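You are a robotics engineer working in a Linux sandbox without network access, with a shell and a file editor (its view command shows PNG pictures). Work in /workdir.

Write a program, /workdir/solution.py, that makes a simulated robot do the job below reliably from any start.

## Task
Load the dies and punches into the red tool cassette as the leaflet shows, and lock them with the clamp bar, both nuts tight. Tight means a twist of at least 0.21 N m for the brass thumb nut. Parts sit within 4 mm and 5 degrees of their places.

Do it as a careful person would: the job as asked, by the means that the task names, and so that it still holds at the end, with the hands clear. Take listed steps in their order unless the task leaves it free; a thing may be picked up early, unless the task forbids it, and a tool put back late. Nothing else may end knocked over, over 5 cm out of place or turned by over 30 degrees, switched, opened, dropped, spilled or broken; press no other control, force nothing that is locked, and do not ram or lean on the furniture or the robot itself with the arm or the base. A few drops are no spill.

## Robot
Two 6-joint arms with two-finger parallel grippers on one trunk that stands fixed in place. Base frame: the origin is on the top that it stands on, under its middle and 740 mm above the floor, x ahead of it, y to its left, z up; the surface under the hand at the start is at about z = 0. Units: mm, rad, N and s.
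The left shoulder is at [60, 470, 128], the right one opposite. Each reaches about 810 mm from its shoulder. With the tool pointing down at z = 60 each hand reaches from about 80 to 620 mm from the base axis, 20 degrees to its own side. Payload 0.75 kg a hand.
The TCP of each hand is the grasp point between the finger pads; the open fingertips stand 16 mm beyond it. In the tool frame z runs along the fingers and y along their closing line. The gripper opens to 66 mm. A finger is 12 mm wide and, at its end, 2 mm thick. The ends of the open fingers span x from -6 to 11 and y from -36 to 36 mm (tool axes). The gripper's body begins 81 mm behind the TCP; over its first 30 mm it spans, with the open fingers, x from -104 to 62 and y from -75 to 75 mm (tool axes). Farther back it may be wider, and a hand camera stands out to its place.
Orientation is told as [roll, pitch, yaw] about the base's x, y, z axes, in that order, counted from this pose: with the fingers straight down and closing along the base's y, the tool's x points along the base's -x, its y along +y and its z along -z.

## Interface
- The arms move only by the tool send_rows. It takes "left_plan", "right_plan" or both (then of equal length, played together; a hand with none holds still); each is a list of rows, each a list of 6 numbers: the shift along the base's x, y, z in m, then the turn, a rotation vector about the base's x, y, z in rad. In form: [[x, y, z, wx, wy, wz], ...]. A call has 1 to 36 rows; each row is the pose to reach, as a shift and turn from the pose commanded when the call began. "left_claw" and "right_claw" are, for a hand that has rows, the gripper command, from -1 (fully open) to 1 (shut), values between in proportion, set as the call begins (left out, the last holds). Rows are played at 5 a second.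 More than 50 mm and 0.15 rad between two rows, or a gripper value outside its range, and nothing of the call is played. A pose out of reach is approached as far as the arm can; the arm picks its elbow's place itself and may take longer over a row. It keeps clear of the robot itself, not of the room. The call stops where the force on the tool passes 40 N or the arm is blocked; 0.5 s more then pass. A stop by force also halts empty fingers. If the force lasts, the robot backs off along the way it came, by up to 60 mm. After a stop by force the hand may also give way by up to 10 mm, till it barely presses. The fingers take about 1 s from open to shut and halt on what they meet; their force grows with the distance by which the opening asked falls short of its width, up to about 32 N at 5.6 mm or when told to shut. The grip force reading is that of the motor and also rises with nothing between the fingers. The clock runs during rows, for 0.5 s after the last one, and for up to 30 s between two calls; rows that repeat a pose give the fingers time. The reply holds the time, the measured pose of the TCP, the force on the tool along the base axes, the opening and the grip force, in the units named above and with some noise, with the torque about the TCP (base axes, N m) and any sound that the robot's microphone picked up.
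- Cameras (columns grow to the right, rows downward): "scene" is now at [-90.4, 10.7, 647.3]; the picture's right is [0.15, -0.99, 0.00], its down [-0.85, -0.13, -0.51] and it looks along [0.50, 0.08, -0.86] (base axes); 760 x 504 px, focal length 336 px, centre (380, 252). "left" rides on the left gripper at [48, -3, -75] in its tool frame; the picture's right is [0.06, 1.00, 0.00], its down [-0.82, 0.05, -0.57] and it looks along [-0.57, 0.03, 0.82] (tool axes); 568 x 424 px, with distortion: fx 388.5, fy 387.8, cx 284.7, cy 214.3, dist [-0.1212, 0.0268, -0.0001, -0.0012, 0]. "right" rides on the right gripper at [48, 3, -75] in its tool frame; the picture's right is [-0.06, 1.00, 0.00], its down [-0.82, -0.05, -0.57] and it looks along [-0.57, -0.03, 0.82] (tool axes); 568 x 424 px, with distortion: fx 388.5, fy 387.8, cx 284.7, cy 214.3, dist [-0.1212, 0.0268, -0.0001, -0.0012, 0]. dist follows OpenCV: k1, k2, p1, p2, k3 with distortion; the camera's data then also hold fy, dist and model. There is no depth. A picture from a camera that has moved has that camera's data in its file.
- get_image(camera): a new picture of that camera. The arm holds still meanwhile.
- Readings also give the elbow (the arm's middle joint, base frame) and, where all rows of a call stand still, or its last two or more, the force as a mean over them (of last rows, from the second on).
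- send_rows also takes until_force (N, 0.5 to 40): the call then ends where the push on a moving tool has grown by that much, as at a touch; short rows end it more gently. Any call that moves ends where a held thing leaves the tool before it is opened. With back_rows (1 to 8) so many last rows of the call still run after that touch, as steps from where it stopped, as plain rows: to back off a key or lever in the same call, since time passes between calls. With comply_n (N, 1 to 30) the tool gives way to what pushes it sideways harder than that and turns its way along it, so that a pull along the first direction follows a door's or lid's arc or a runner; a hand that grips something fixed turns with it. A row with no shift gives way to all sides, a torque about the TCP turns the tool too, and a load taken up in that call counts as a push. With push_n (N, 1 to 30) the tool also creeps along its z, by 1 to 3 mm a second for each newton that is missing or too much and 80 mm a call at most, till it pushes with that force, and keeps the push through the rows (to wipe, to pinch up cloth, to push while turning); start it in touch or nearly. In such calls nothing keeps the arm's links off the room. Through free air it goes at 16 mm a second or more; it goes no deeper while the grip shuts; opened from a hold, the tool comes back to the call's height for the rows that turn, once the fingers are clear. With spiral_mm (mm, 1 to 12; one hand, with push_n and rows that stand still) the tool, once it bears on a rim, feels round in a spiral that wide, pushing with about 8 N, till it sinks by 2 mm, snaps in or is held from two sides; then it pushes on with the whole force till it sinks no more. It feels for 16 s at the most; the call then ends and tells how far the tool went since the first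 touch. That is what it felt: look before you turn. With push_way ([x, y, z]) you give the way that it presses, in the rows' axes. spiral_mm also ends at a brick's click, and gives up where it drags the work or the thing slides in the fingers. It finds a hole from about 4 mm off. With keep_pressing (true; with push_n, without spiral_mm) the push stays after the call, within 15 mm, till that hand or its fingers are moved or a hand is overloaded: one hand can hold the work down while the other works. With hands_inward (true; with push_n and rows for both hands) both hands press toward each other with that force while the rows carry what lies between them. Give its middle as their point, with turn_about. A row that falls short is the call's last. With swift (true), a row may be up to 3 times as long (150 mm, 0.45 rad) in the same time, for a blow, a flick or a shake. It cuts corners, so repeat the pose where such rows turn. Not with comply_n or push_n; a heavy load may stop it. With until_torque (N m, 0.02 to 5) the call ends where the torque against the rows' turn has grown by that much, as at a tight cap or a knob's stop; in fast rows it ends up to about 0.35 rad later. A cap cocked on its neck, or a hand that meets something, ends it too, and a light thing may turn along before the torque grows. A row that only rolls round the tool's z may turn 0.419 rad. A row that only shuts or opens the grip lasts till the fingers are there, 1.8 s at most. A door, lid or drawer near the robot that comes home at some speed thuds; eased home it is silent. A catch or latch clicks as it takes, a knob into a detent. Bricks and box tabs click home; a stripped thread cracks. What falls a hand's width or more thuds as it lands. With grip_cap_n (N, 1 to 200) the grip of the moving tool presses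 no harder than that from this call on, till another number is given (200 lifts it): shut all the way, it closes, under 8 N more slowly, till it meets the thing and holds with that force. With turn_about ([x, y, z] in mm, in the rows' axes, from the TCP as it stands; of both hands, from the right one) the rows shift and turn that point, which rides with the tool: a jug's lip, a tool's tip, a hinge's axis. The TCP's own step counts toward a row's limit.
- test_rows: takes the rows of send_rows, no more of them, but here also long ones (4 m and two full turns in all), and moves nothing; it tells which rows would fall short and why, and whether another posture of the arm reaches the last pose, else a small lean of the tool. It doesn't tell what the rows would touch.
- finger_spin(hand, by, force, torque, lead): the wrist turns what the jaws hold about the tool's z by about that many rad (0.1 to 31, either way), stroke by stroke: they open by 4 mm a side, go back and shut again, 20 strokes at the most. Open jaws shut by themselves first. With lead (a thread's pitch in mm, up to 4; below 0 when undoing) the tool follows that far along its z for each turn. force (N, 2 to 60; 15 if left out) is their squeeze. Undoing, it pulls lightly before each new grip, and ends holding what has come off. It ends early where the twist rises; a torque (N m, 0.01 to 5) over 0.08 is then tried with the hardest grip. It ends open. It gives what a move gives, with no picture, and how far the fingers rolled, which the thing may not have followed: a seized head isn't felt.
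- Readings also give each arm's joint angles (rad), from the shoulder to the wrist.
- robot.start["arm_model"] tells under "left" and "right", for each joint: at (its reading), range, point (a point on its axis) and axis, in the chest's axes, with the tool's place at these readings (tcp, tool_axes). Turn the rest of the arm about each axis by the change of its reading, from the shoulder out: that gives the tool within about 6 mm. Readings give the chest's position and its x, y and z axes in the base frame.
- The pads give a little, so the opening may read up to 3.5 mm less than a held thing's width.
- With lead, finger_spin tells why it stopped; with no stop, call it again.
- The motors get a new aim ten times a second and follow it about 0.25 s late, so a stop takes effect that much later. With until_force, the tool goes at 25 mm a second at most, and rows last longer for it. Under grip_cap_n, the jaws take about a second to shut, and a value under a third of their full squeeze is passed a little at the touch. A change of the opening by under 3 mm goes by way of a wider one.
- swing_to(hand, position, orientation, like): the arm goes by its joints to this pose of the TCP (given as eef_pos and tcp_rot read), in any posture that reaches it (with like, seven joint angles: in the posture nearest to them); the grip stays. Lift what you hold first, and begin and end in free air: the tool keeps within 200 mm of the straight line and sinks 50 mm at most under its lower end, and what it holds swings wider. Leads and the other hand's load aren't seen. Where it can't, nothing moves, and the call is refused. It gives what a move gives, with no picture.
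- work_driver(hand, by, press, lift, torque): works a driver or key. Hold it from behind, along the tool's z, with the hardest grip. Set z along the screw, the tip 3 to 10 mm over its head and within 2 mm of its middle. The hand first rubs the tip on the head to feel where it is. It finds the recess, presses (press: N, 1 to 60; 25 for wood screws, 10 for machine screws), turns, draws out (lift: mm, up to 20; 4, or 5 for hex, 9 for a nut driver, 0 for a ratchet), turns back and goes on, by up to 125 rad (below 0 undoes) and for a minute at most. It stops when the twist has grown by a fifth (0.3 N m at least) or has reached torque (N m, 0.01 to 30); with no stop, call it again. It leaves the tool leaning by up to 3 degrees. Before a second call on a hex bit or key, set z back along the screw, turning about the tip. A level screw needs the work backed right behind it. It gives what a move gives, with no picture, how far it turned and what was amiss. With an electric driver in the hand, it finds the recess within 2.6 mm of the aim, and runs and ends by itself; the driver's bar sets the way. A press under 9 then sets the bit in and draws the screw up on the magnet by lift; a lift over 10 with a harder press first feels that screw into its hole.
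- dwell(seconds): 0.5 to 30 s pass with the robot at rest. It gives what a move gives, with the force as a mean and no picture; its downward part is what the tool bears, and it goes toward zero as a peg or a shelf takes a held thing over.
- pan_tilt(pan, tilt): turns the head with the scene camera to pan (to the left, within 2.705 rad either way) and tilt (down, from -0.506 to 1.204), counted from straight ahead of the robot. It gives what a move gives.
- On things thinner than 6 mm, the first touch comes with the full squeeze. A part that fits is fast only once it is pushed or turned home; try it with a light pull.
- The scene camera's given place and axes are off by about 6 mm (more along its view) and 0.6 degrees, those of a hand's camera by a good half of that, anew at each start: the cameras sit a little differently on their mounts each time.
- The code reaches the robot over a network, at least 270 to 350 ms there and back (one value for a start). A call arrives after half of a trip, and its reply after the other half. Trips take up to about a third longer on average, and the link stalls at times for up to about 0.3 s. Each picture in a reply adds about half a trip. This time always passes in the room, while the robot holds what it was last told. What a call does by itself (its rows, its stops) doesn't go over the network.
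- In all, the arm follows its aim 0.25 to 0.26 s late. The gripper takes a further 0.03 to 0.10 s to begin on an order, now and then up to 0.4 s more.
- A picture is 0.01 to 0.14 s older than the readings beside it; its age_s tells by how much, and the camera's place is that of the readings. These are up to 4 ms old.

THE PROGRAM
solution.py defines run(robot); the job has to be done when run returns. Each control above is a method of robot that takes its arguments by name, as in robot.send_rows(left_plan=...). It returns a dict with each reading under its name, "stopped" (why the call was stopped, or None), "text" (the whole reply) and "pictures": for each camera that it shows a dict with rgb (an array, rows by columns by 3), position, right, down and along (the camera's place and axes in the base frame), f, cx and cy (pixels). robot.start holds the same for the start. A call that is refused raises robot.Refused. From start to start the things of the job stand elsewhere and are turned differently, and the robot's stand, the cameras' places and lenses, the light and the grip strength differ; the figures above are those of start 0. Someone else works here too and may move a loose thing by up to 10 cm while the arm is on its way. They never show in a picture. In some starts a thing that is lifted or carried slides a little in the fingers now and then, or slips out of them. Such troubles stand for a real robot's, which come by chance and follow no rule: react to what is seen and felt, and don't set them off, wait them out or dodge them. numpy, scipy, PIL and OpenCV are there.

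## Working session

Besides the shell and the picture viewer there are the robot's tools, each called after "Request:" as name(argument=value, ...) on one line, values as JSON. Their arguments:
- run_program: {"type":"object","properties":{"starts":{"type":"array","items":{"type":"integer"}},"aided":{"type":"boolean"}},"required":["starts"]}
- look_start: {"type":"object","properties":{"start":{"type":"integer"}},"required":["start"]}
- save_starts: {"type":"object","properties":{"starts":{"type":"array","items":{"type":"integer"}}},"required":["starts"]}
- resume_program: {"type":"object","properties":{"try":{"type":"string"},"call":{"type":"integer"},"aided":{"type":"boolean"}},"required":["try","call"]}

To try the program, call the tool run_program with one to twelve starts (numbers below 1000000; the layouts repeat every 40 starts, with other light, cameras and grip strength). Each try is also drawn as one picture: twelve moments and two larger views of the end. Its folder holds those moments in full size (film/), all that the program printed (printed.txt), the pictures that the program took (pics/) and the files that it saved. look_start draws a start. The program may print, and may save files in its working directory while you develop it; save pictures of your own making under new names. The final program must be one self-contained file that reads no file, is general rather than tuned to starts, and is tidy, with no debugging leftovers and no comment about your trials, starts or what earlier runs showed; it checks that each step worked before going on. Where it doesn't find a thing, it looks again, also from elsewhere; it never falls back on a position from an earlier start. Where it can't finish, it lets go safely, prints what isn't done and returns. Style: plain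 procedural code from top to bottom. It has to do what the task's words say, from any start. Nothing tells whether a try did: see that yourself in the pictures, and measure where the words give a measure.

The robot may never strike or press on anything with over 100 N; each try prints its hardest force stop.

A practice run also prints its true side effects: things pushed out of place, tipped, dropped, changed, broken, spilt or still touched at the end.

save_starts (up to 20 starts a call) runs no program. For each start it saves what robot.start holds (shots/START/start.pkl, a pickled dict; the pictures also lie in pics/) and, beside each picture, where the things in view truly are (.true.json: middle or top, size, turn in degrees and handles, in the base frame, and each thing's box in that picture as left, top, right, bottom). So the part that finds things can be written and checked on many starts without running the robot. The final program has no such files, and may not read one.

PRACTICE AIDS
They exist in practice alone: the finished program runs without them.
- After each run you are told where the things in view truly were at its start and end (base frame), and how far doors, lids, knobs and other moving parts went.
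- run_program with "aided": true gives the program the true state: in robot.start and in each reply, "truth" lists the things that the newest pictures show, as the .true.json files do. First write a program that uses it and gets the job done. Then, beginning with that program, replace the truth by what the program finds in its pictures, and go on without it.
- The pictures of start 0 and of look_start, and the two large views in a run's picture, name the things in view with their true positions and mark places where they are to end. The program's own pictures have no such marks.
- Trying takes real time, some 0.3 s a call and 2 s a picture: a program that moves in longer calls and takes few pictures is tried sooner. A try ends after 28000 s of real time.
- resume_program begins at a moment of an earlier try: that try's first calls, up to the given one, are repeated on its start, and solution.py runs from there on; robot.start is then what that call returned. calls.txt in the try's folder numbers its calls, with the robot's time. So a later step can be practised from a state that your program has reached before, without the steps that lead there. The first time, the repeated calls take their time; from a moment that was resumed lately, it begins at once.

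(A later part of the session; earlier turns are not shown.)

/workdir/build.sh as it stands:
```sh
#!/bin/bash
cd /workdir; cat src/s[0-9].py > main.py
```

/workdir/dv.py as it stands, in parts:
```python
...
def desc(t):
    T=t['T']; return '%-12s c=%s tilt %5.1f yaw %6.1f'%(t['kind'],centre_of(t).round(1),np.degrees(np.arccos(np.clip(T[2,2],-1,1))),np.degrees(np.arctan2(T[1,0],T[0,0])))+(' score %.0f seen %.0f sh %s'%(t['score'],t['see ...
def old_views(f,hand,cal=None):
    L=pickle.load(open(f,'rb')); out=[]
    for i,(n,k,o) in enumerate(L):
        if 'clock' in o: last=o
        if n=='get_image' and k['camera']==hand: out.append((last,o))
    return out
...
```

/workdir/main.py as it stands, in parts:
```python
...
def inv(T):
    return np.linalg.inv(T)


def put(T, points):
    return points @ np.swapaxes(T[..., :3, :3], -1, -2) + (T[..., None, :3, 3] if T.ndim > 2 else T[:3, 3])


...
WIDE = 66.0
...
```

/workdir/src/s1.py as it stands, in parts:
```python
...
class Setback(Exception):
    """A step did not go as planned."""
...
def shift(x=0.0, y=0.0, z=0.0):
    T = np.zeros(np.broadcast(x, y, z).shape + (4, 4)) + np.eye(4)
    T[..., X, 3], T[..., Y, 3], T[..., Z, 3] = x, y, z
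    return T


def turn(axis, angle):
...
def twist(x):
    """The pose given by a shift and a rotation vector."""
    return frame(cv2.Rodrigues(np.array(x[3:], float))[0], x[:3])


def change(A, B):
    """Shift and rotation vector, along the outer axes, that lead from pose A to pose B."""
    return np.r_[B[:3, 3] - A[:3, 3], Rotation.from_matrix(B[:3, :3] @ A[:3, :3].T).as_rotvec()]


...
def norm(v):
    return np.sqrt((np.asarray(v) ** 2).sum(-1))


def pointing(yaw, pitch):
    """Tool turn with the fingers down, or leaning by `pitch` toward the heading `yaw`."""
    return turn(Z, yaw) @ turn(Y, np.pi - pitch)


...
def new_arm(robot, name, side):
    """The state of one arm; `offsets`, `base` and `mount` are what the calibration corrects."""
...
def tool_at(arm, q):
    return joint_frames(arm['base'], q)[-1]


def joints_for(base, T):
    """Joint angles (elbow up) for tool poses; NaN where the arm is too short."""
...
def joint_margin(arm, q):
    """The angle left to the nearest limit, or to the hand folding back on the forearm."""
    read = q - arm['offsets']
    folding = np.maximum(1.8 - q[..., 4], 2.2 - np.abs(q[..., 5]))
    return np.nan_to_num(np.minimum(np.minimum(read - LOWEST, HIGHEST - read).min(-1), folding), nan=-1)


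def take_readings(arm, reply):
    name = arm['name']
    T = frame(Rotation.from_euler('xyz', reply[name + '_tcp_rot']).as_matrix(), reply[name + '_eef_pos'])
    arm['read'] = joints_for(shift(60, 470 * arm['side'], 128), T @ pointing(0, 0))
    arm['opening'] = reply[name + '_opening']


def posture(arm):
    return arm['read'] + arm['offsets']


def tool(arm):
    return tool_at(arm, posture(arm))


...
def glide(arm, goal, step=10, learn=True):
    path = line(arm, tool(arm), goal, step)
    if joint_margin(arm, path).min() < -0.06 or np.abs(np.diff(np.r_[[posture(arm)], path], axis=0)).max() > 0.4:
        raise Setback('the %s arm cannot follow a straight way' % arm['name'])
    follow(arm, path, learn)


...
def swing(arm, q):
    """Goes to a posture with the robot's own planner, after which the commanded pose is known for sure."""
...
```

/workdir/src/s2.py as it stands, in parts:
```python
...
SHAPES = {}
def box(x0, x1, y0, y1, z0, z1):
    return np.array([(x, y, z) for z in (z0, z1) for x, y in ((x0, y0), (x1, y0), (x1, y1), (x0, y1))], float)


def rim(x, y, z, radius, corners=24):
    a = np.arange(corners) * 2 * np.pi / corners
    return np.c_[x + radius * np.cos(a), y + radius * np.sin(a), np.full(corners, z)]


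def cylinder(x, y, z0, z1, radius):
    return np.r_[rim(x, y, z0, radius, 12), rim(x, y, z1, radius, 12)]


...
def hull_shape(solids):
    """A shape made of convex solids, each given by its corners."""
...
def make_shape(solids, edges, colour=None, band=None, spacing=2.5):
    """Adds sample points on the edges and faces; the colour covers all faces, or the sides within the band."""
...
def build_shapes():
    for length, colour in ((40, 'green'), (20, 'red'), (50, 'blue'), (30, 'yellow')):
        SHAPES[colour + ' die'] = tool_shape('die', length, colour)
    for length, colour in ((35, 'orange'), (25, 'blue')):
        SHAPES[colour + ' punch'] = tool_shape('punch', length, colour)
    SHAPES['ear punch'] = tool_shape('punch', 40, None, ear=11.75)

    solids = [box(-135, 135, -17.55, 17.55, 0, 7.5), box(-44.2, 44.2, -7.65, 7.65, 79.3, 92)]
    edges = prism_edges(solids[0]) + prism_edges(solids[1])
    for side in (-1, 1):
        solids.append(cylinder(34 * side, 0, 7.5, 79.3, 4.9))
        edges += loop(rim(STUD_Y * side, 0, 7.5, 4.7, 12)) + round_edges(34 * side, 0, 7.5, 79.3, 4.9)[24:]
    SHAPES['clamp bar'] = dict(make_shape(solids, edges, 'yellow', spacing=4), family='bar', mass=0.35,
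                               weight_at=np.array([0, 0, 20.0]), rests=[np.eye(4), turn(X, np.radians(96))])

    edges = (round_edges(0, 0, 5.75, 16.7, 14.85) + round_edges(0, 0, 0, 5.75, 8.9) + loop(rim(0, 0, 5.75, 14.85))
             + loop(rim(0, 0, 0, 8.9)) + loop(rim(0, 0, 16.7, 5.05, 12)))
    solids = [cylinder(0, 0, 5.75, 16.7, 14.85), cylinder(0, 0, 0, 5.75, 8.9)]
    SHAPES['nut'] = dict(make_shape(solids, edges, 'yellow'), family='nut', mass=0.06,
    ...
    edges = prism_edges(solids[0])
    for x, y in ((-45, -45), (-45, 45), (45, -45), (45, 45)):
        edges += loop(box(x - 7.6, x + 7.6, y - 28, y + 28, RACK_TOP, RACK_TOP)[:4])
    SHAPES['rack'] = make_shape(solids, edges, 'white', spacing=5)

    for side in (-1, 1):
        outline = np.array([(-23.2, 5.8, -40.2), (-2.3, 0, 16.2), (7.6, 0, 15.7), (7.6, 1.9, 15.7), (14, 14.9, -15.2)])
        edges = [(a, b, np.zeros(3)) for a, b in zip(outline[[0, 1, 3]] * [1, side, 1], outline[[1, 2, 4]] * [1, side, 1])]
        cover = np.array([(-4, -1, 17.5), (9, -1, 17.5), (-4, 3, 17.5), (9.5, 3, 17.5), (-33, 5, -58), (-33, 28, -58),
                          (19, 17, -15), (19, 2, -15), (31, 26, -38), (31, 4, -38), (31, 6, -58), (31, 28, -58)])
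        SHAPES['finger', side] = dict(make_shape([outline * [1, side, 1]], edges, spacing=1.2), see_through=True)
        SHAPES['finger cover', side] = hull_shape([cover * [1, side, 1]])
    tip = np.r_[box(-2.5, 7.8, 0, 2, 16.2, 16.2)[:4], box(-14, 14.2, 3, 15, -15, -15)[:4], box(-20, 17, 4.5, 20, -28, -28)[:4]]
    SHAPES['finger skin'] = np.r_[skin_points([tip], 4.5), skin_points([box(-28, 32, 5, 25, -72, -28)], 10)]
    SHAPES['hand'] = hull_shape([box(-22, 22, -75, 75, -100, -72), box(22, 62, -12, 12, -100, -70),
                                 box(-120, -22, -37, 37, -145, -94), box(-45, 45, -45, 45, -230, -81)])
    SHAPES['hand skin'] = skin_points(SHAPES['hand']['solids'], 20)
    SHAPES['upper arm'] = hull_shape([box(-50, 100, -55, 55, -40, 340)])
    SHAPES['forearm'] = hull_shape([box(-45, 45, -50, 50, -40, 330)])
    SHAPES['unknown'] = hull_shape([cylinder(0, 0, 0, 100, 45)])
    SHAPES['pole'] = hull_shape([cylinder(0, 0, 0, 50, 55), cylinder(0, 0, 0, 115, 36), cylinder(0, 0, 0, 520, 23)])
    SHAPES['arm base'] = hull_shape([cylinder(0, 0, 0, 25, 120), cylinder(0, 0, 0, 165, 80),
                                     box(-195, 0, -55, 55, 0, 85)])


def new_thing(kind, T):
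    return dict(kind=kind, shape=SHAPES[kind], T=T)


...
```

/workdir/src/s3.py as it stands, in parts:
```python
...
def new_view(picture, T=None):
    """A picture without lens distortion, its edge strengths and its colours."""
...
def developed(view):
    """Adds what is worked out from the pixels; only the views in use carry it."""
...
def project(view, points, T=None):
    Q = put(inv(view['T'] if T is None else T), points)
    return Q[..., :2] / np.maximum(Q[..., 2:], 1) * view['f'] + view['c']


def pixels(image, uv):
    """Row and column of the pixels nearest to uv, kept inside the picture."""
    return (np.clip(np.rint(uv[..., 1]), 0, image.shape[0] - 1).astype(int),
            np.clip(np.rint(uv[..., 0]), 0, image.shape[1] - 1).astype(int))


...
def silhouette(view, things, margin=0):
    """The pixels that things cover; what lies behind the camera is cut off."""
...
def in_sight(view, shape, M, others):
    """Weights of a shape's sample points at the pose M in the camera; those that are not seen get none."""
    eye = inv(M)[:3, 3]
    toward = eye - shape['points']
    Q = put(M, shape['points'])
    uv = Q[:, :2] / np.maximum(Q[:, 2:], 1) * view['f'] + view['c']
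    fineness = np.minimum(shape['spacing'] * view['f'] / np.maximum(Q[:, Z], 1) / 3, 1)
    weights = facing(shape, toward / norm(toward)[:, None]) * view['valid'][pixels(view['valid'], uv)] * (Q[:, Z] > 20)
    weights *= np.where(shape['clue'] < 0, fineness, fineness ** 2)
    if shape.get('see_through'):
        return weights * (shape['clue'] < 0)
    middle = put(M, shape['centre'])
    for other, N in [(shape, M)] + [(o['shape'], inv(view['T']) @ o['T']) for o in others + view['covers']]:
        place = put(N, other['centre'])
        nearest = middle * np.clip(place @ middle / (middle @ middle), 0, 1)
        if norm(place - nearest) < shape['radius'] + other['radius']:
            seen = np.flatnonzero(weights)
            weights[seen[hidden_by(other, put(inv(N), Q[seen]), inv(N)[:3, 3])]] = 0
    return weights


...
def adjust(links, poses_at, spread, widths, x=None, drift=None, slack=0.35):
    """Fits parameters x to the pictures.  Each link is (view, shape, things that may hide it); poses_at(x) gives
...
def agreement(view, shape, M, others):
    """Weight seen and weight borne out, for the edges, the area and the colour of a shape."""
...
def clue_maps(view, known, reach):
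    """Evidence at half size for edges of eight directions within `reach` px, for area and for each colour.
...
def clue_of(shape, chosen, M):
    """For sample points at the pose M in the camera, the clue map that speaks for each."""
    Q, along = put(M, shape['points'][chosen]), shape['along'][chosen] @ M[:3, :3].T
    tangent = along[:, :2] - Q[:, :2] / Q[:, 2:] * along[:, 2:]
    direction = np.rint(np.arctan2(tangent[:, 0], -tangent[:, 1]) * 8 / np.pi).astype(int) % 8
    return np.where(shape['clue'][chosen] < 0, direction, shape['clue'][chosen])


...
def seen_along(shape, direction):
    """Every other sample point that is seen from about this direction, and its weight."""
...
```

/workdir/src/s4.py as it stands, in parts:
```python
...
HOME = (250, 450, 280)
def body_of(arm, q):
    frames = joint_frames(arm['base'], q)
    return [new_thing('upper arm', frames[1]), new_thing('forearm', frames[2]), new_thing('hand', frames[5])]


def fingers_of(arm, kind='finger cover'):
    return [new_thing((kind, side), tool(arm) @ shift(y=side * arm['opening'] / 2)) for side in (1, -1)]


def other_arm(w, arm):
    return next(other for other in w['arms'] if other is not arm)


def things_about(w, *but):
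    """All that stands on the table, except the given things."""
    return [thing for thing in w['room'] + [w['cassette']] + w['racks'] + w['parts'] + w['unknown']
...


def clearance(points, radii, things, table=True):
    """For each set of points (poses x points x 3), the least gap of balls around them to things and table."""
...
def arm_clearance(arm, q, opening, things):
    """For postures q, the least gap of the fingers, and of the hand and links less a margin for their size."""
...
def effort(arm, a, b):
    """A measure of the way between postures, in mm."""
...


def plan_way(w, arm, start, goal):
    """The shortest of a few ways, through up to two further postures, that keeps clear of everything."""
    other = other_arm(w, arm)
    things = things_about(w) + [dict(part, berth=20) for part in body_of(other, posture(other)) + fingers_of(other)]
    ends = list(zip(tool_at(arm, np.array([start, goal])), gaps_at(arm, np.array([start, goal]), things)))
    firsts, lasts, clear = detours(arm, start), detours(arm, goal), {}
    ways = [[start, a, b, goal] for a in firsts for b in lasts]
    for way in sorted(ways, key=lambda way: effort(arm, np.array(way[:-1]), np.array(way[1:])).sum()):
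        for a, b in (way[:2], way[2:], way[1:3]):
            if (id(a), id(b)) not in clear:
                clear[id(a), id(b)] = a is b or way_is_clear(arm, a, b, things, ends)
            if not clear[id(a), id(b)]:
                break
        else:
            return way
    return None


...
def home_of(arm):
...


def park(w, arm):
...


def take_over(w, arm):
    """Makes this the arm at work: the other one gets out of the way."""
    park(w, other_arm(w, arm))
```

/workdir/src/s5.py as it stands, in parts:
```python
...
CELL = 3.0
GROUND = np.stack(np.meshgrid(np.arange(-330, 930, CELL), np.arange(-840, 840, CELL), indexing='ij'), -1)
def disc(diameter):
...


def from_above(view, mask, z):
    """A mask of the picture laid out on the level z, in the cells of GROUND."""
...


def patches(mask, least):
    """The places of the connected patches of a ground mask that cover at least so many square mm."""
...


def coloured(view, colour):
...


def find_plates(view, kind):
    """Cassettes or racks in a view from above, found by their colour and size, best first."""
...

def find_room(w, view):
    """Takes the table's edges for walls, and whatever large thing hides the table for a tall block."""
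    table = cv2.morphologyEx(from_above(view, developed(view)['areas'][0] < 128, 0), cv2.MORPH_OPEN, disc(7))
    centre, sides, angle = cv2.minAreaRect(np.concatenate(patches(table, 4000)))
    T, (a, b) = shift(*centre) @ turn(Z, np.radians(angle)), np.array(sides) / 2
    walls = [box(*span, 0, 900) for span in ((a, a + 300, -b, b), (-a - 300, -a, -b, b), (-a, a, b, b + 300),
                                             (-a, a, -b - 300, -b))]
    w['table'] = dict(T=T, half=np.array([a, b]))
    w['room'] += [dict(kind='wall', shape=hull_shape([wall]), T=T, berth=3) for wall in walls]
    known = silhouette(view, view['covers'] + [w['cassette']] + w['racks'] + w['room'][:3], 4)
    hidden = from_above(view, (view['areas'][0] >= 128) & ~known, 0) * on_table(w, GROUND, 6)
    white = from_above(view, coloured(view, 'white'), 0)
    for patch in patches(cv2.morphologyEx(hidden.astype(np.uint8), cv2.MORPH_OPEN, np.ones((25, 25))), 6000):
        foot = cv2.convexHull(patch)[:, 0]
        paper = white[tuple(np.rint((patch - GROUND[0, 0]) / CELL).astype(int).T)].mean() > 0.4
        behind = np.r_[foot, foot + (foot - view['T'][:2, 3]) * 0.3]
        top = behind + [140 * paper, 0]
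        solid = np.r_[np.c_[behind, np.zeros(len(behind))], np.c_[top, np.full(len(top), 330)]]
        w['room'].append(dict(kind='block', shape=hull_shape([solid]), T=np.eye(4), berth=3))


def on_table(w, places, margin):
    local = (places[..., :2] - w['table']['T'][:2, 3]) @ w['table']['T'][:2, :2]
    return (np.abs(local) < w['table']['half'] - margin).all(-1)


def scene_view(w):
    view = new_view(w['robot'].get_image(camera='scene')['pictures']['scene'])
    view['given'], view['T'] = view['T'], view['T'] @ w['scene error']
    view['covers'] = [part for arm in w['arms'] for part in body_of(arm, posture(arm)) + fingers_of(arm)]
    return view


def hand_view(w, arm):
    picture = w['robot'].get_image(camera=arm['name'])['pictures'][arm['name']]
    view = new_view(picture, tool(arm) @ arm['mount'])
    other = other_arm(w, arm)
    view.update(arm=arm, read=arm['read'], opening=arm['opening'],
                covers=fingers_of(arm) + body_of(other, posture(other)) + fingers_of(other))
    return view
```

View /workdir/pics/a.png

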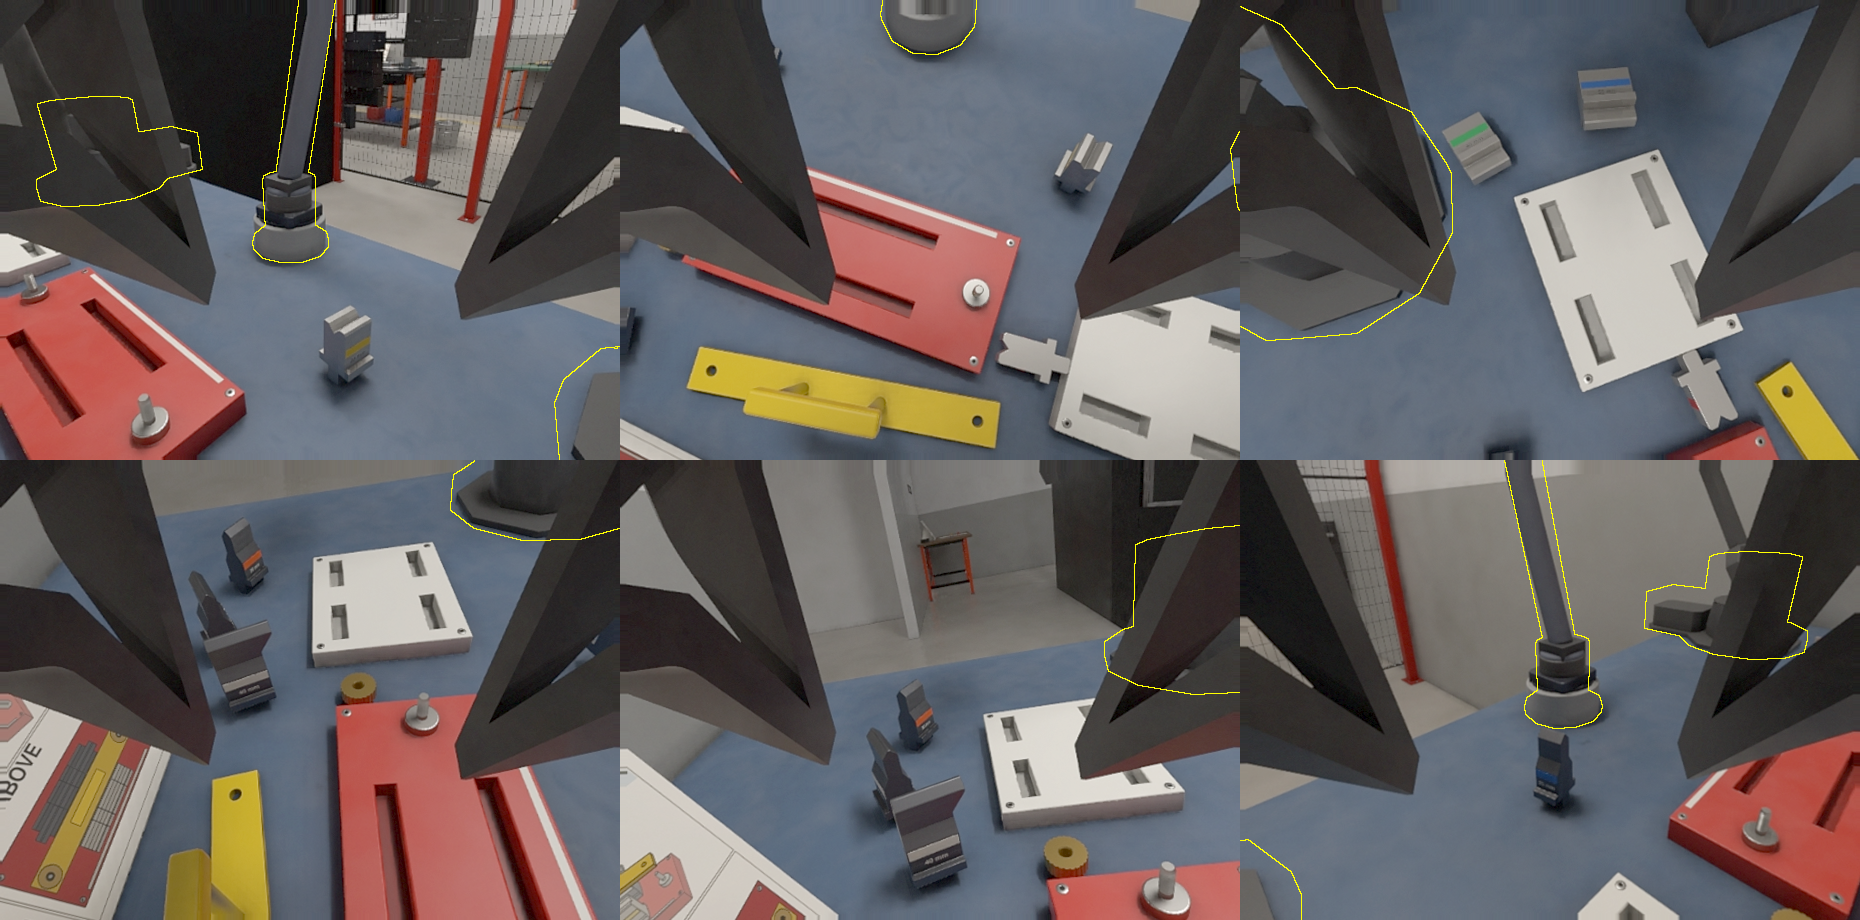

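```bash
cd /workdir; python3 - <<'E'
s=open('src/s2.py').read()
a=s.index("    SHAPES['upper arm'] =");b=s.index("def new_thing")
s=s[:a]+"""    SHAPES['upper arm'] = hull_shape([box(-28, 28, -55, 55, -30, 60), box(-22, 22, -35, 35, 0, 325),
                                      box(0, 85, -55, 55, 270, 330)])
    SHAPES['forearm'] = hull_shape([box(-35, 35, -50, 50, -30, 330)])
    SHAPES['unknown'] = hull_shape([cylinder(0, 0, 0, 100, 45)])
    SHAPES['unseen'] = hull_shape([box(-300, 900, -800, 800, 0, 100)])
    SHAPES['pole'] = hull_shape([np.r_[rim(0, 0, 0, 56, 12), rim(0, 0, 55, 48, 12)], cylinder(0, 0, 0, 105, 38),
                                 np.r_[rim(0, 0, 80, 23, 12), rim(-130, 0, 600, 23, 12)]])
    SHAPES['arm base'] = hull_shape([cylinder(0, 0, 0, 22, 114), cylinder(0, 0, 0, 95, 74), cylinder(0, 0, 0, 155, 60),
                                     box(-195, 0, -55, 55, 0, 70)])


"""+s[b:]
a=s.index("    for side in (-1, 1):\n        outline =");b=s.index("        cover = np.array")
s=s[:a]+"    for side in (-1, 1):\n"+s[b:]
s=s.replace("""        SHAPES['finger', side] = dict(make_shape([outline * [1, side, 1]], edges, spacing=1.2), see_through=True)
""","")
open('src/s2.py','w').write(s)
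s=open('src/s3.py').read()
s=s.replace("""    if shape.get('see_through'):
        return weights * (shape['clue'] < 0)
""","")
open('src/s3.py','w').write(s)
s=open('src/s4.py').read()
s=s.replace("""def fingers_of(arm, kind='finger cover'):
    return [new_thing((kind, side), tool(arm) @ shift(y=side * arm['opening'] / 2)) for side in (1, -1)]
""","""def fingers_at(T, opening):
    return [new_thing(('finger cover', side), T @ shift(y=side * opening / 2)) for side in (1, -1)]


def whole_arm(arm):
    return body_of(arm, posture(arm)) + fingers_at(tool(arm), arm['opening'])
""")
s=s.replace("body_of(other, posture(other)) + fingers_of(other)]","whole_arm(other)]").replace("""    other = other_arm(w, arm)
    things = things_about(w) + [dict(part, berth=20) for part in whole_arm(other)]""","""    things = things_about(w) + [dict(part, berth=20) for part in whole_arm(other_arm(w, arm))]""")
open('src/s4.py','w').write(s)
s=open('src/s5.py').read()
a=s.index("def find_room")
s=s[:a]+'''def find_room(w, view):
    """Takes the table's sides and far edge for walls, and whatever large thing hides the table for a tall block."""
    table = cv2.morphologyEx(from_above(view, developed(view)['areas'][0] < 128, 0), cv2.MORPH_OPEN, disc(7))
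    centre, sides, angle = cv2.minAreaRect(np.concatenate(patches(table, 4000)))
    quarters = round(angle / 90)
    T, (a, b) = shift(*centre) @ turn(Z, np.radians(angle - 90 * quarters)), np.roll(sides, quarters) / 2
    w['table'] = dict(shape=hull_shape([box(-a, a, -b, b, -1, 0)]), T=T)
    w['room'] = [new_thing('pole', np.eye(4))] + [new_thing('arm base', arm['base'] @ shift(z=-128)) for arm in w['arms']]
    known = silhouette(view, view['covers'] + [w['cassette']] + w['racks'] + w['room'], 4)
    hidden = from_above(view, (view['areas'][0] >= 128) & ~known, 0) * on_table(w, GROUND, 6)
    for span in ((a, a + 300, -b, b), (-a, a, b, b + 300), (-a, a, -b - 300, -b)):
        w['room'].append(dict(kind='wall', shape=hull_shape([box(*span, 0, 900)]), T=T, berth=3))
    white = from_above(view, coloured(view, 'white'), 0)
    count, labels = cv2.connectedComponents(cv2.morphologyEx(hidden, cv2.MORPH_OPEN, np.ones((25, 25))))
    for block in (labels == i for i in range(1, count)):
        paper = white[block].mean() > 0.4
        if not paper:
            block = cv2.dilate(block.astype(np.uint8), disc(41)) * cv2.morphologyEx(hidden, cv2.MORPH_OPEN, disc(7)) > 0
        foot = cv2.convexHull(GROUND[block].astype(np.float32))[:, 0]
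        foot = np.c_[np.r_[foot, foot + (foot - view['T'][:2, 3]) * 0.3], np.zeros(2 * len(foot))]
        w['room'].append(dict(kind='block', shape=hull_shape([np.r_[foot, foot + [140 * paper, 0, 330]]]),
                              T=np.eye(4), berth=3))


def on_table(w, places, margin):
    local = (places[..., :2] - w['table']['T'][:2, 3]) @ w['table']['T'][:2, :2]
    return (np.abs(local) < w['table']['shape']['half'][:2] - margin).all(-1)


def scene_view(w):
    for arm in w['arms']:
        park(w, arm)
    view = new_view(w['robot'].get_image(camera='scene')['pictures']['scene'])
    view.update(given=view['T'], T=view['T'] @ w['scene error'], covers=sum(map(whole_arm, w['arms']), []))
    return view


def hand_view(w, arm):
    picture = w['robot'].get_image(camera=arm['name'])['pictures'][arm['name']]
    view = new_view(picture, tool(arm) @ arm['mount'])
    view.update(arm=arm, read=arm['read'],
                covers=fingers_at(tool(arm), arm['opening']) + whole_arm(other_arm(w, arm)))
    return view


LOOKS = np.array([pointing(yaw, pitch) @ turn(Z, roll) for pitch in (0, 0.35, 0.7) for yaw in np.arange(12) * np.pi / 6
                  for roll in np.arange(4 if pitch else 1) * np.pi / 2])


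def outlooks(w, arm, spot, distances):
    """Clear postures from which the hand camera sees a spot between the fingers, and the camera's places."""
    places = np.array([48, 0, -75]) + np.outer(distances, [-0.4, 0, 0.917])
    q = joints_for(arm['base'], (shift(*spot) @ LOOKS[:, None] @ shift(*-places.T)).reshape(-1, 4, 4))
    q = q[joint_margin(arm, q) > 0.08]
    q = q[arm_clearance(arm, q, WIDE, things_about(w)) > 22]
    eyes = (tool_at(arm, q) @ arm['mount'])[:, :3, 3]
    rays = spot + (eyes - spot)[:, None] * np.linspace(0.25, 1, 12)[:, None]
    free = clearance(rays, np.zeros(12), w['room'] + w['parts']) > 8
    return q[free], eyes[free]


def line_up(view, plates, reach=60):
    """The turn of the camera that lays the plates on what the picture shows."""
    margin, best = reach // 2, (-np.inf, None)
    maps = np.pad(clue_maps(view, [], 4), ((0, 0), (margin, margin), (margin, margin)))
    windows = sliding_window_view(maps, (2 * margin + 1,) * 2, (1, 2))
    for roll in np.radians(np.arange(-6, 7, 1.5)):
        camera, score = view['T'] @ turn(Z, roll), 0
        for plate in plates:
            shape, M = plate['shape'], inv(camera) @ plate['T']
            chosen, weights = seen_along(shape, inv(M)[:3, 3] - shape['centre'])
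            uv = project(view, shape['points'][chosen], inv(M)) / 2
            weights = weights * (np.abs(uv - view['c'] / 2) < view['c'] / 2).all(1)
            seen = windows[(clue_of(shape, chosen, M), *pixels(view['valid'][::2, ::2], uv))]
            score = score + weights @ seen.reshape(len(chosen), -1)
        down, right = (np.array(divmod(int(score.argmax()), 2 * margin + 1)) - margin) * 2 / view['f']
        if score.max() > best[0]:
            best = score.max(), turn(Z, roll) @ twist([0, 0, 0, down, -right, 0])
    return best[1]


def calibration_postures(w, arm, count):
    """Postures as unlike as can be, from which the cassette or the nearest rack is seen."""
    cassette = w['cassette']['T']
    rack = min(w['racks'] + [w['cassette']], key=lambda plate: norm(plate['T'][:3, 3] - arm['base'][:3, 3]))
    spots = [put(cassette, np.array([0, y, 20.0])) for y in (-70, 70)] + [(rack['T'] + cassette)[:3, 3] / 2, rack['T'][:3, 3]]
    q = np.concatenate([outlooks(w, arm, spot, [250])[0] for spot in spots])
    q = q[(np.abs(q[:, 5]) < 2.5) & (np.abs(q[:, 3]) < 1.4) & (joint_margin(arm, q) > 0.15)]
    scaled = q * [2, 1.5, 1.5, 1, 1.5, 0.6]
    chosen = [norm(scaled - np.median(scaled, 0)).argmin()]
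    while len(chosen) < count:
        chosen.append(norm(scaled[:, None] - scaled[chosen]).min(1).argmax())
    tour = [chosen.pop(0)]
    while chosen:
        tour.append(chosen.pop(effort(arm, q[tour[-1]], q[chosen]).argmin()))
    return q[tour]


def calibrate(w, scene):
    """Looks at cassette and racks with both hands, and fits the joints' offsets, the places of arms and
    cameras, and the places of cassette and racks to all these pictures."""
    plates, views = [w['cassette']] + w['racks'], [scene]
    first = [shift(*plate['T'][:2, 3]) @ turn(Z, np.arctan2(*plate['T'][[1, 0], 0])) for plate in plates]
    nominal = [(arm['base'], arm['mount']) for arm in w['arms']]
    spread = np.r_[np.tile(np.r_[0.006, 0.008, 0.01, 0.03, 0.04, 0.04, np.repeat([3, 0.004, 3.5, 0.006], 3)], 2),
                   np.repeat([6, 0.01], 3), np.tile([15, 15, 0.03], len(plates))]

    def poses_at(x):
        for arm, (base, mount), part in zip(w['arms'], nominal, x[:36].reshape(2, 3, 6)):
            arm.update(offsets=part[0], base=base @ twist(part[1]), mount=mount @ twist(part[2]))
        w['scene error'] = twist(x[36:42])
        for plate, T, part in zip(plates, first, x[42:].reshape(-1, 3)):
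            plate['T'] = T @ twist([part[0], part[1], 0, 0, 0, part[2]])
        scene['T'] = scene['given'] @ w['scene error']
        for arm in w['arms']:
            own = [view for view in views[1:] if view['arm'] is arm]
            for view, T in zip(own, tool_at(arm, np.reshape([view['read'] for view in own], (-1, 6)) + arm['offsets'])):
                view['T'], view['tool'] = T @ arm['mount'], T
        return (inv(np.array([view['T'] for view in views]))[:, None] @ [plate['T'] for plate in plates]).reshape(-1, 4, 4)

    def refit(x, widths, turned=np.eye(4)):
        poses = poses_at(x)
        drift = np.zeros((len(poses), 6))
        drift[-len(plates):] = [change(M, inv(turned) @ M) for M in poses[-len(plates):]]
        for view in views[1:]:
            view['covers'] = fingers_at(view['tool'], WIDE)
        links = [(view, plate['shape'], []) for view in views for plate in plates]
        x = adjust(links, poses_at, spread, widths, x, drift)[0]
        seen, borne = sum(agreement(views[-1], plate['shape'], M, []) for plate, M in zip(plates, poses_at(x)[-len(plates):]))[0]
        return x, borne / (seen + 20)

    x = refit(np.zeros(len(spread)), (2, 1.5, 1, 1))[0]
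    for arm in w['arms']:
        take_over(w, arm)
        for q in calibration_postures(w, arm, 8):
            try:
                travel(w, arm, q)
            except Setback:
                swing(arm, posture(arm))
                continue
            views.append(hand_view(w, arm))
            fitted, share = refit(x, (5, 4, 3, 2, 1.5, 1.5, 1, 1), line_up(views[-1], plates))
            print('   calibration view', arm['name'], q.round(2), round(share, 2))
            if share > 0.3:
                x = fitted
            else:
                views.pop()
                poses_at(x)
        if sum(view.get('arm') is arm for view in views) < 5:
            raise Setback('the %s hand camera does not find the cassette' % arm['name'])
    x = refit(x, (1.5, 1, 0.8, 0.8))[0]
    print('   calibration', x.round(4).tolist())


def spots_in(w, view):
    """Places where the view shows something on the table, or on cassette or racks, that is not accounted for."""
    margin = int(3 * view['f'] / view['T'][Z, 3]) + 2
    strange = (developed(view)['areas'][0] > 128) & ~cv2.dilate((~silhouette(view, [w['table']])).astype(np.uint8), disc(9)).astype(bool)
    for plate in [w['cassette']] + w['racks']:
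        body = dict(plate, shape=dict(solids=plate['shape']['solids'][:1]))
        studs = dict(plate, shape=dict(solids=plate['shape']['solids'][1:]))
        odd = silhouette(view, [body]) & ~coloured(view, plate['shape']['colour']) & ~silhouette(view, [studs], margin)
        odd = cv2.morphologyEx(odd.astype(np.uint8), cv2.MORPH_OPEN, disc(3 * margin)) > 0
        strange = strange & ~silhouette(view, [plate], margin) | odd
    known = [thing for thing in w['room'] if thing['kind'] != 'wall'] + w['parts'] + view['covers']
    strange = cv2.morphologyEx(from_above(view, strange & ~silhouette(view, known, margin), 24), cv2.MORPH_OPEN, disc(3))
    amount = cv2.GaussianBlur(strange.astype(np.float32), (0, 0), 12 / CELL)
    peaks = (amount == cv2.dilate(amount, disc(15))) & (amount > 0.2)
    return [(np.r_[place, 24], size) for place, size in zip(GROUND[peaks], amount[peaks])]


def look_at(w, spot):
    """Two hand views of a spot from different sides, taken with the nearer arm if it can."""
    for arm in sorted(w['arms'], key=lambda arm: norm(spot - arm['base'][:3, 3]) - 60 * (arm is w['at work'])):
        q, eyes = outlooks(w, arm, spot, [200, 235, 280])
        rays, views = (eyes - spot) / norm(eyes - spot)[:, None], []
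        cost = 3 * norm(eyes - spot) + 900 * np.abs(rays[:, Z] - 0.77)
        while len(views) < 2 and np.isfinite(cost).any():
            best = (cost + 0.6 * effort(arm, posture(arm), q)).argmin()
            cost[best] = np.inf
            take_over(w, arm)
            if plan_way(w, arm, posture(arm), q[best]):
                travel(w, arm, q[best])
                views.append(hand_view(w, arm))
                cost += 2500 * (rays @ rays[best] - 0.55).clip(0)
        if views:
            return views
    return []


'''
open('src/s5.py','w').write(s)
s=open('src/s4.py').read()
s=s.replace("""    park(w, other_arm(w, arm))
""","""    park(w, other_arm(w, arm))
    w['at work'] = arm
""")
open('src/s4.py','w').write(s)
E
cat > src/s9.py <<'E'
def get_ready(robot):
    """Parks the arms, finds cassette, racks and room, and calibrates arms and cameras."""
    w = {'robot': robot, 'arms': [new_arm(robot, 'left', 1), new_arm(robot, 'right', -1)], 'at work': None,
         'scene error': np.eye(4), 'parts': [], 'unknown': [new_thing('unseen', np.eye(4))]}
    for arm in w['arms']:
        start = tool(arm)
        glide(arm, shift(HOME[X], start[Y, 3], HOME[Z]) @ pointing(0, 0), 40, learn=False)
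        swing(arm, home_of(arm))
    for pan, tilt in ((0, 1.05), (0.3, 0.95), (-0.3, 0.95)):
        robot.pan_tilt(pan=pan, tilt=tilt)
        scene = scene_view(w)
        cassettes = find_plates(scene, 'cassette')
        if cassettes:
            break
    else:
        raise Setback('the cassette is not to be seen')
    w.update(cassette=cassettes[0], racks=find_plates(scene, 'rack'))
    find_room(w, scene)
    calibrate(w, scene)
    find_room(w, scene)
    return w
E
./build.sh
cat > rec.py <<'E'
"""dev: recording wrapper"""
import pickle,time,copy,numpy as np,cv2
def slim(o):
    if isinstance(o,dict):
        o=dict(o)
        if o.get('pictures'): o['pictures']={k:{a:(b if a!='rgb' else cv2.imencode('.png',b)[1]) for a,b in p.items()} for k,p in o['pictures'].items()}
    return o
def fat(o):
    o=dict(o)
    if o.get('pictures'): o['pictures']={k:{a:(b if a!='rgb' else cv2.imdecode(b,1)) for a,b in p.items()} for k,p in o['pictures'].items()}
    return o
class Rec:
    def __init__(s,robot):
        s.robot=robot; s.start=robot.start; s.Refused=robot.Refused; s.f=open('log.pk','wb'); s.n=0; s.truth=robot.start.get('truth'); s.clock=0
        s.dump(('start',{},slim(robot.start)))
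    def dump(s,x): pickle.dump(x,s.f); s.f.flush()
    def __getattr__(s,name):
        def call(**k):
            s.n+=1
            try: o=getattr(s.robot,name)(**k)
            except s.Refused as e: s.dump((name,k,{'refused':str(e)})); raise
            s.dump((name,k,slim(o))); s.truth=o.get('truth',s.truth); s.clock=o.get('clock',s.clock)
            return o
        return call
def load(f):
    out=[]
    with open(f,'rb') as h:
        while True:
            try: out.append(pickle.load(h))
            except Exception: return out
class Replay:
    class Refused(Exception): pass
    class End(BaseException): pass
    def __init__(s,L): s.L=L; s.n=0; s.start=fat(L[0][2]); s.truth=s.start.get('truth'); s.clock=0
    def __getattr__(s,name):
        def call(**k):
            s.n+=1
            if s.n>=len(s.L): raise s.End('end of log')
            n,kk,o=s.L[s.n]
            if n!=name: raise s.End('call %d is %s, not %s'%(s.n,n,name))
            if 'refused' in o: raise s.Refused(o['refused'])
            s.truth=o.get('truth',s.truth); s.clock=o.get('clock',s.clock)
            return fat(o)
        return call
def pack_thing(t):
    d={k:v for k,v in t.items() if k!='shape'}
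    if t.get('kind') in (None,'wall','block'): d['solids']=t['shape']['solids']
    return d
def pack_view(v):
    d={k:v[k] for k in ('f','c','T')}; d['image']=cv2.imencode('.png',v['image'])[1]; d['valid']=np.packbits(v['valid']); d['covers']=[pack_thing(t) for t in v['covers']]; return d
def unpack_thing(d):
    import main
    return dict(d,shape=main.hull_shape(d['solids']) if 'solids' in d else main.SHAPES[d['kind']])
def unpack_view(d):
    im=cv2.imdecode(d['image'],1)
    return dict(d,image=im,valid=np.unpackbits(d['valid'])[:im.shape[0]*im.shape[1]].reshape(im.shape[:2])>0,covers=[unpack_thing(t) for t in d['covers']])
def pack_world(w):
    d={k:[pack_thing(t) for t in w[k]] for k in ('room','racks','parts','unknown')}; d.update({k:pack_thing(w[k]) for k in ('cassette','table')}); d['scene error']=w['scene error']
    d['arms']=[{k:(v if k!='held' or v is None else pack_thing(v)) for k,v in a.items() if k!='robot'} for a in w['arms']]; return d
def unpack_world(d,robot=None):
    w={k:[unpack_thing(t) for t in d[k]] for k in ('room','racks','parts','unknown')}; w.update({k:unpack_thing(d[k]) for k in ('cassette','table')}); w['scene error']=d['scene error']
    w['arms']=[dict(a,robot=robot,held=a['held'] and unpack_thing(a['held'])) for a in d['arms']]; w['robot']=robot; w['at work']=None; return w
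E
cat > t2.py <<'E'
from dv import *
import rec
build_shapes()
ims=[]
for s in (0,21,39):
    L=pickle.load(open(f'runs/014_start{s}/log.pkl','rb'))
    H={h:[(l,o) for l,o in old_views(f'runs/014_start{s}/log.pkl',h)] for h in ('left','right')}
    class R:
        start=L[3][2]
        def get_image(camera): return L[4][2] if camera=='scene' else R.cur
    w={'robot':R,'arms':[new_arm(R,'left',1),new_arm(R,'right',-1)],'parts':[],'unknown':[new_thing('unseen',np.eye(4))],'scene error':np.eye(4),'at work':None}
    V=scene_view(w); w['cassette']=find_plates(V,'cassette')[0]; w['racks']=find_plates(V,'rack'); find_room(w,V)
    t0=time.time()
    for a in w['arms']:
        Q=calibration_postures(w,a,8); print(Q); p=posture(a)
        for q in Q: way=plan_way(w,a,p,q); print(None if way is None else len({id(x) for x in way}),end=' '); p=q
    print(time.time()-t0)
    print([(p[:2].tolist(),round(float(k),2)) for p,k in spots_in(w,V)]); print([t['centre'][:2] for t in L[4][2]['truth']])
    if s==0:
        def travel(w,arm,q):
            l,R.cur=H[arm['name']].pop(0); take_readings(arm,l)
        main.travel=travel; main.take_over=lambda w,a:0; keep=main.calibration_postures; main.calibration_postures=lambda w,a,n:np.zeros((13,6))
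        t0=time.time(); calibrate(w,V); print(time.time()-t0); main.calibration_postures=keep
        for a in w['arms']: print(np.degrees(a['offsets']))
        print(desc(w['cassette']))
E
python3 t2.py | cut -c1-1500
```

```text
[[-1.01  0.11  1.62 -0.    1.42  0.04]
 [-0.33  0.38  1.46 -0.23  1.96 -0.34]
 [-0.4  -0.12  1.96 -0.    1.3   2.22]
 [-0.67 -0.14  2.08 -0.73  0.86 -1.85]
 [-1.22 -0.39  2.39  0.7   0.7   2.  ]
 [ 0.11 -0.65  2.55 -0.75  1.05 -1.66]
 [-1.37  0.55  1.02  0.27  1.34 -2.45]
 [-1.27  0.72  0.66  0.33  1.65  1.92]]
4 2 2 2 3 4 2 2 [[ 1.08  0.26  1.41 -0.    1.47  0.03]
 [ 1.02  0.32  1.48  0.5   0.78  2.33]
 [ 1.43  0.44  1.3  -0.63  1.02 -2.01]
 [ 1.41  0.6   0.99 -0.33  1.67  1.92]
 [ 0.26  0.25  1.65  0.48  1.75  0.75]
 [ 0.56 -0.05  1.88  0.    1.31 -2.06]
 [ 1.3  -0.21  2.23 -0.74  0.73 -1.9 ]
 [ 0.26 -0.65  2.55  0.67  0.82  1.99]]
3 2 3 2 3 3 2 4 0.7609927654266357
[([132.0, -147.0], 0.66), ([150.0, 201.0], 0.89), ([213.0, 465.0], 0.98), ([315.0, 198.0], 0.85), ([324.0, -138.0], 0.71), ([342.0, 462.0], 0.97), ([393.0, 93.0], 0.98), ([399.0, 36.0], 0.98), ([438.0, -150.0], 0.93), ([444.0, 255.0], 0.75), ([450.0, -342.0], 0.9), ([468.0, -225.0], 0.93), ([660.0, -453.0], 1.0), ([729.0, -522.0], 0.35)]
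[[211.0, 476.0], [323.0, 212.0], [345.0, 485.0], [145.0, 205.0], [469.0, -227.0], [452.0, -343.0], [127.0, -145.0], [423.0, -149.0], [409.0, 67.0], [452.0, 264.0], [333.0, -139.0], [620.0, 560.0]]
   calibration view left [0. 0. 0. 0. 0. 0.] 0.73
   calibration view left [0. 0. 0. 0. 0. 0.] 0.68
   calibration view left [0. 0. 0. 0. 0. 0.] 0.75
   calibration view left [0. 0. 0. 0. 0. 0.] 0.06
   calibration view left [0. 0. 0. 0. 0. 0.] 0.7
   calibration view left [0. 0. 0. 0. 0. 0.] 0.85
   calibration view left [0. 0. 0. 0. 0. 0.] 0.82
   calibration view left [0. 0. 0. 0. 0. 0.] 0.8
   calibration view left [0. 0. 0. 0. 0. 0.] 0.75
   calibration view left [0. 0. 0. 0. 0. 0.] 0.25
   calibration view left [0. 0. 0. 0. 0. 0.] 0.61
   calibration view left [0. 0. 0. 0. 0. 0.] 0.39
   calibration view left [0. 0. 0. 0. 0. 0.] 0.54
   calibration view right [0. 0. 0. 0. 0. 0.] 0.66
   calibration view right [0. 0. 0. 0. 0. 0.] 0.67
   calibration view right [0. 0. 0. 0. 0. 0.] 0.12
   calibration view right [0. 0. 0. 0. 0. 0.] 0.07
   calibration view right [0. 0. 0. 0. 0. 0.] 0.69
   calibration view right [0. 0. 0. 0. 0. 0.] 0.85
   calibration view right [0. 0. 0. 0. 0. 0.] 0.83
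   calibration view right [0. 0. 0. 0. 0. 0.] 0.73
   calibration view right [0. 0. 0. 0. 0. 0.] 0.71
   calibration view right [0. 0. 0. 0. 0. 0.] 0.62
   calibration view right [0. 0. 0. 0. 0. 0.] 0.59
   calibration view right [0. 0. 0. 0. 0. 0.] 0.21
   calibration view right [0. 0. 0. 0. 0. 0.] 0.68
   calibration [0.0004, -0.0035, -0.0024, -0.0048, -0.0327, 0.0594, -0.7263, -0.5189, -0.5709, -0.0004, 0.0039, 0.0002, -7.3694, -2.4431, -4.3423, -0.0003, 0.0027, -0.0016, -0.0011, -0.0037, -0.0059, 0.0055, -0.0256, 0.0163, -0.6628, -0.9443, -1.489, -0.0022, 0.0033, -0.0005, 0.1529, -3.2808, 3.7122, 0.009, -0.001, 0.0012, -5.0731, -8.441, -7.7868, -0.0058, 0.0041, -0.0047, 3.9387, 2.4134, 0.0047, -2.9835, -5.5217, 0.0026, 6.324, -3.0372, 0.0016]
16.18566370010376
[ 0.02 -0.2  -0.14 -0.27 -1.87  3.4 ]
[-0.07 -0.21 -0.34  0.31 -1.47  0.94]
cassette     c=[295.8  29.   25.8] tilt   0.0 yaw   -0.1 score 263 seen 373 sh [0.7  0.   0.85]
[[-1.18  0.18  1.51  0.    1.45 -0.13]
 [-0.46  0.29  1.59 -0.3   1.89 -0.46]
 [-0.65 -0.12  1.96 -0.    1.31  2.49]
 [-0.91 -0.13  2.07 -0.64  0.72 -2.1 ]
 [-1.46 -0.27  2.28  0.78  0.84  1.75]
 [-1.53  0.61  1.02  0.63  1.83  1.16]
 [-1.5   0.57  1.05  0.32  1.68 -2.01]
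 [-0.   -0.46  2.43 -0.74  1.26 -1.3 ]]
4 2 3 2 4 2 2 3 [[ 1.13  0.03  1.71 -0.    1.4   0.08]
 [ 0.8  -0.26  2.2   0.69  0.79  1.98]
 [ 0.46 -0.29  2.12  0.    1.31 -2.15]
 [-0.24 -0.47  2.44  0.69  1.41  1.13]
 [ 1.46 -0.44  2.42 -0.76  0.86 -1.78]
 [ 1.36  0.65  0.78 -0.34  1.63 -1.82]
 [ 1.55  0.59  1.02 -0.35  1.53  1.56]
 [ 0.88  0.74  0.78  0.7   1.72  1.48]]
4 2 2 3 4 2 2 3 0.6513211727142334
[([-30.0, 162.0], 0.69), ([69.0, -102.0], 0.74), ([102.0, 63.0], 0.71), ([147.0, -63.0], 0.76), ([258.0, 159.0], 0.89), ([285.0, -198.0], 0.91), ([348.0, -162.0], 0.97), ([363.0, -372.0], 0.8), ([363.0, -108.0], 0.98), ([378.0, -42.0], 0.99), ([387.0, 171.0], 0.89), ([390.0, 18.0], 0.97), ([417.0, -291.0], 0.89), ([426.0, -111.0], 0.94), ([525.0, 324.0], 0.97), ([624.0, -519.0], 1.0), ([693.0, -597.0], 0.51)]
[[505.0, 320.0], [97.0, 63.0], [244.0, 165.0], [365.0, 170.0], [423.0, -287.0], [151.0, -61.0], [365.0, -367.0], [282.0, -192.0], [377.0, -68.0], [-29.0, 164.0], [72.0, -98.0], [570.0, 510.0]]
[[-1.02  0.07  1.66 -0.    1.41  0.03]
 [-0.32  0.34  1.52 -0.22  1.95 -0.33]
 [-0.39 -0.16  2.   -0.    1.3   2.23]
 [-0.67 -0.17  2.12 -0.73  0.86 -1.85]
 [-1.25 -0.42  2.41  0.7   0.72  1.98]
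 [ 0.16 -0.68  2.57 -0.74  1.1  -1.63]
 [-1.39  0.51  1.08  0.27  1.32 -2.47]
 [-1.28  0.66  0.77  0.34  1.6   1.89]]
3 2 3 2 3 4 3 2 [[ 1.1   0.27  1.4  -0.    1.48  0.06]
 [ 1.04  0.33  1.47  0.48  0.77  2.36]
 [ 1.45  0.46  1.27 -0.64  1.04 -2.  ]
 [ 1.43  0.63  0.95 -0.33  1.69  1.93]
 [ 0.29  0.23  1.68  0.49  1.73  0.76]
 [ 0.59 -0.06  1.89  0.    1.31 -2.03]
 [ 1.34 -0.2   2.22 -0.75  0.75 -1.86]
 [ 0.09 -0.33  2.34  0.77  1.18  1.35]]
2 2 3 2 3 3 2 4 0.7360696792602539
[([9.0, -174.0], 0.78), ([81.0, -105.0], 0.88), ([87.0, 51.0], 0.93), ([141.0, 120.0], 0.71), ([159.0, -21.0], 0.92), ([396.0, -267.0], 0.94), ([399.0, 33.0], 0.99), ([411.0, -150.0], 0.74), ([411.0, 90.0], 0.99), ([417.0, 144.0], 0.98), ([432.0, 252.0], 0.95), ([465.0, 39.0], 0.9), ([465.0, 84.0], 0.87), ([528.0, -294.0], 0.91), ([543.0, 255.0], 0.89), ([645.0, -441.0], 1.0), ([711.0, -498.0], 0.44)]
[[91.0, 47.0], [550.0, 253.0], [156.0, -29.0], [432.0, 248.0], [550.0, -305.0], [400.0, -272.0], [14.0, -180.0], [88.0, -112.0], [428.0, 57.0], [149.0, 119.0], [434.0, -161.0], [620.0, 560.0]]
```

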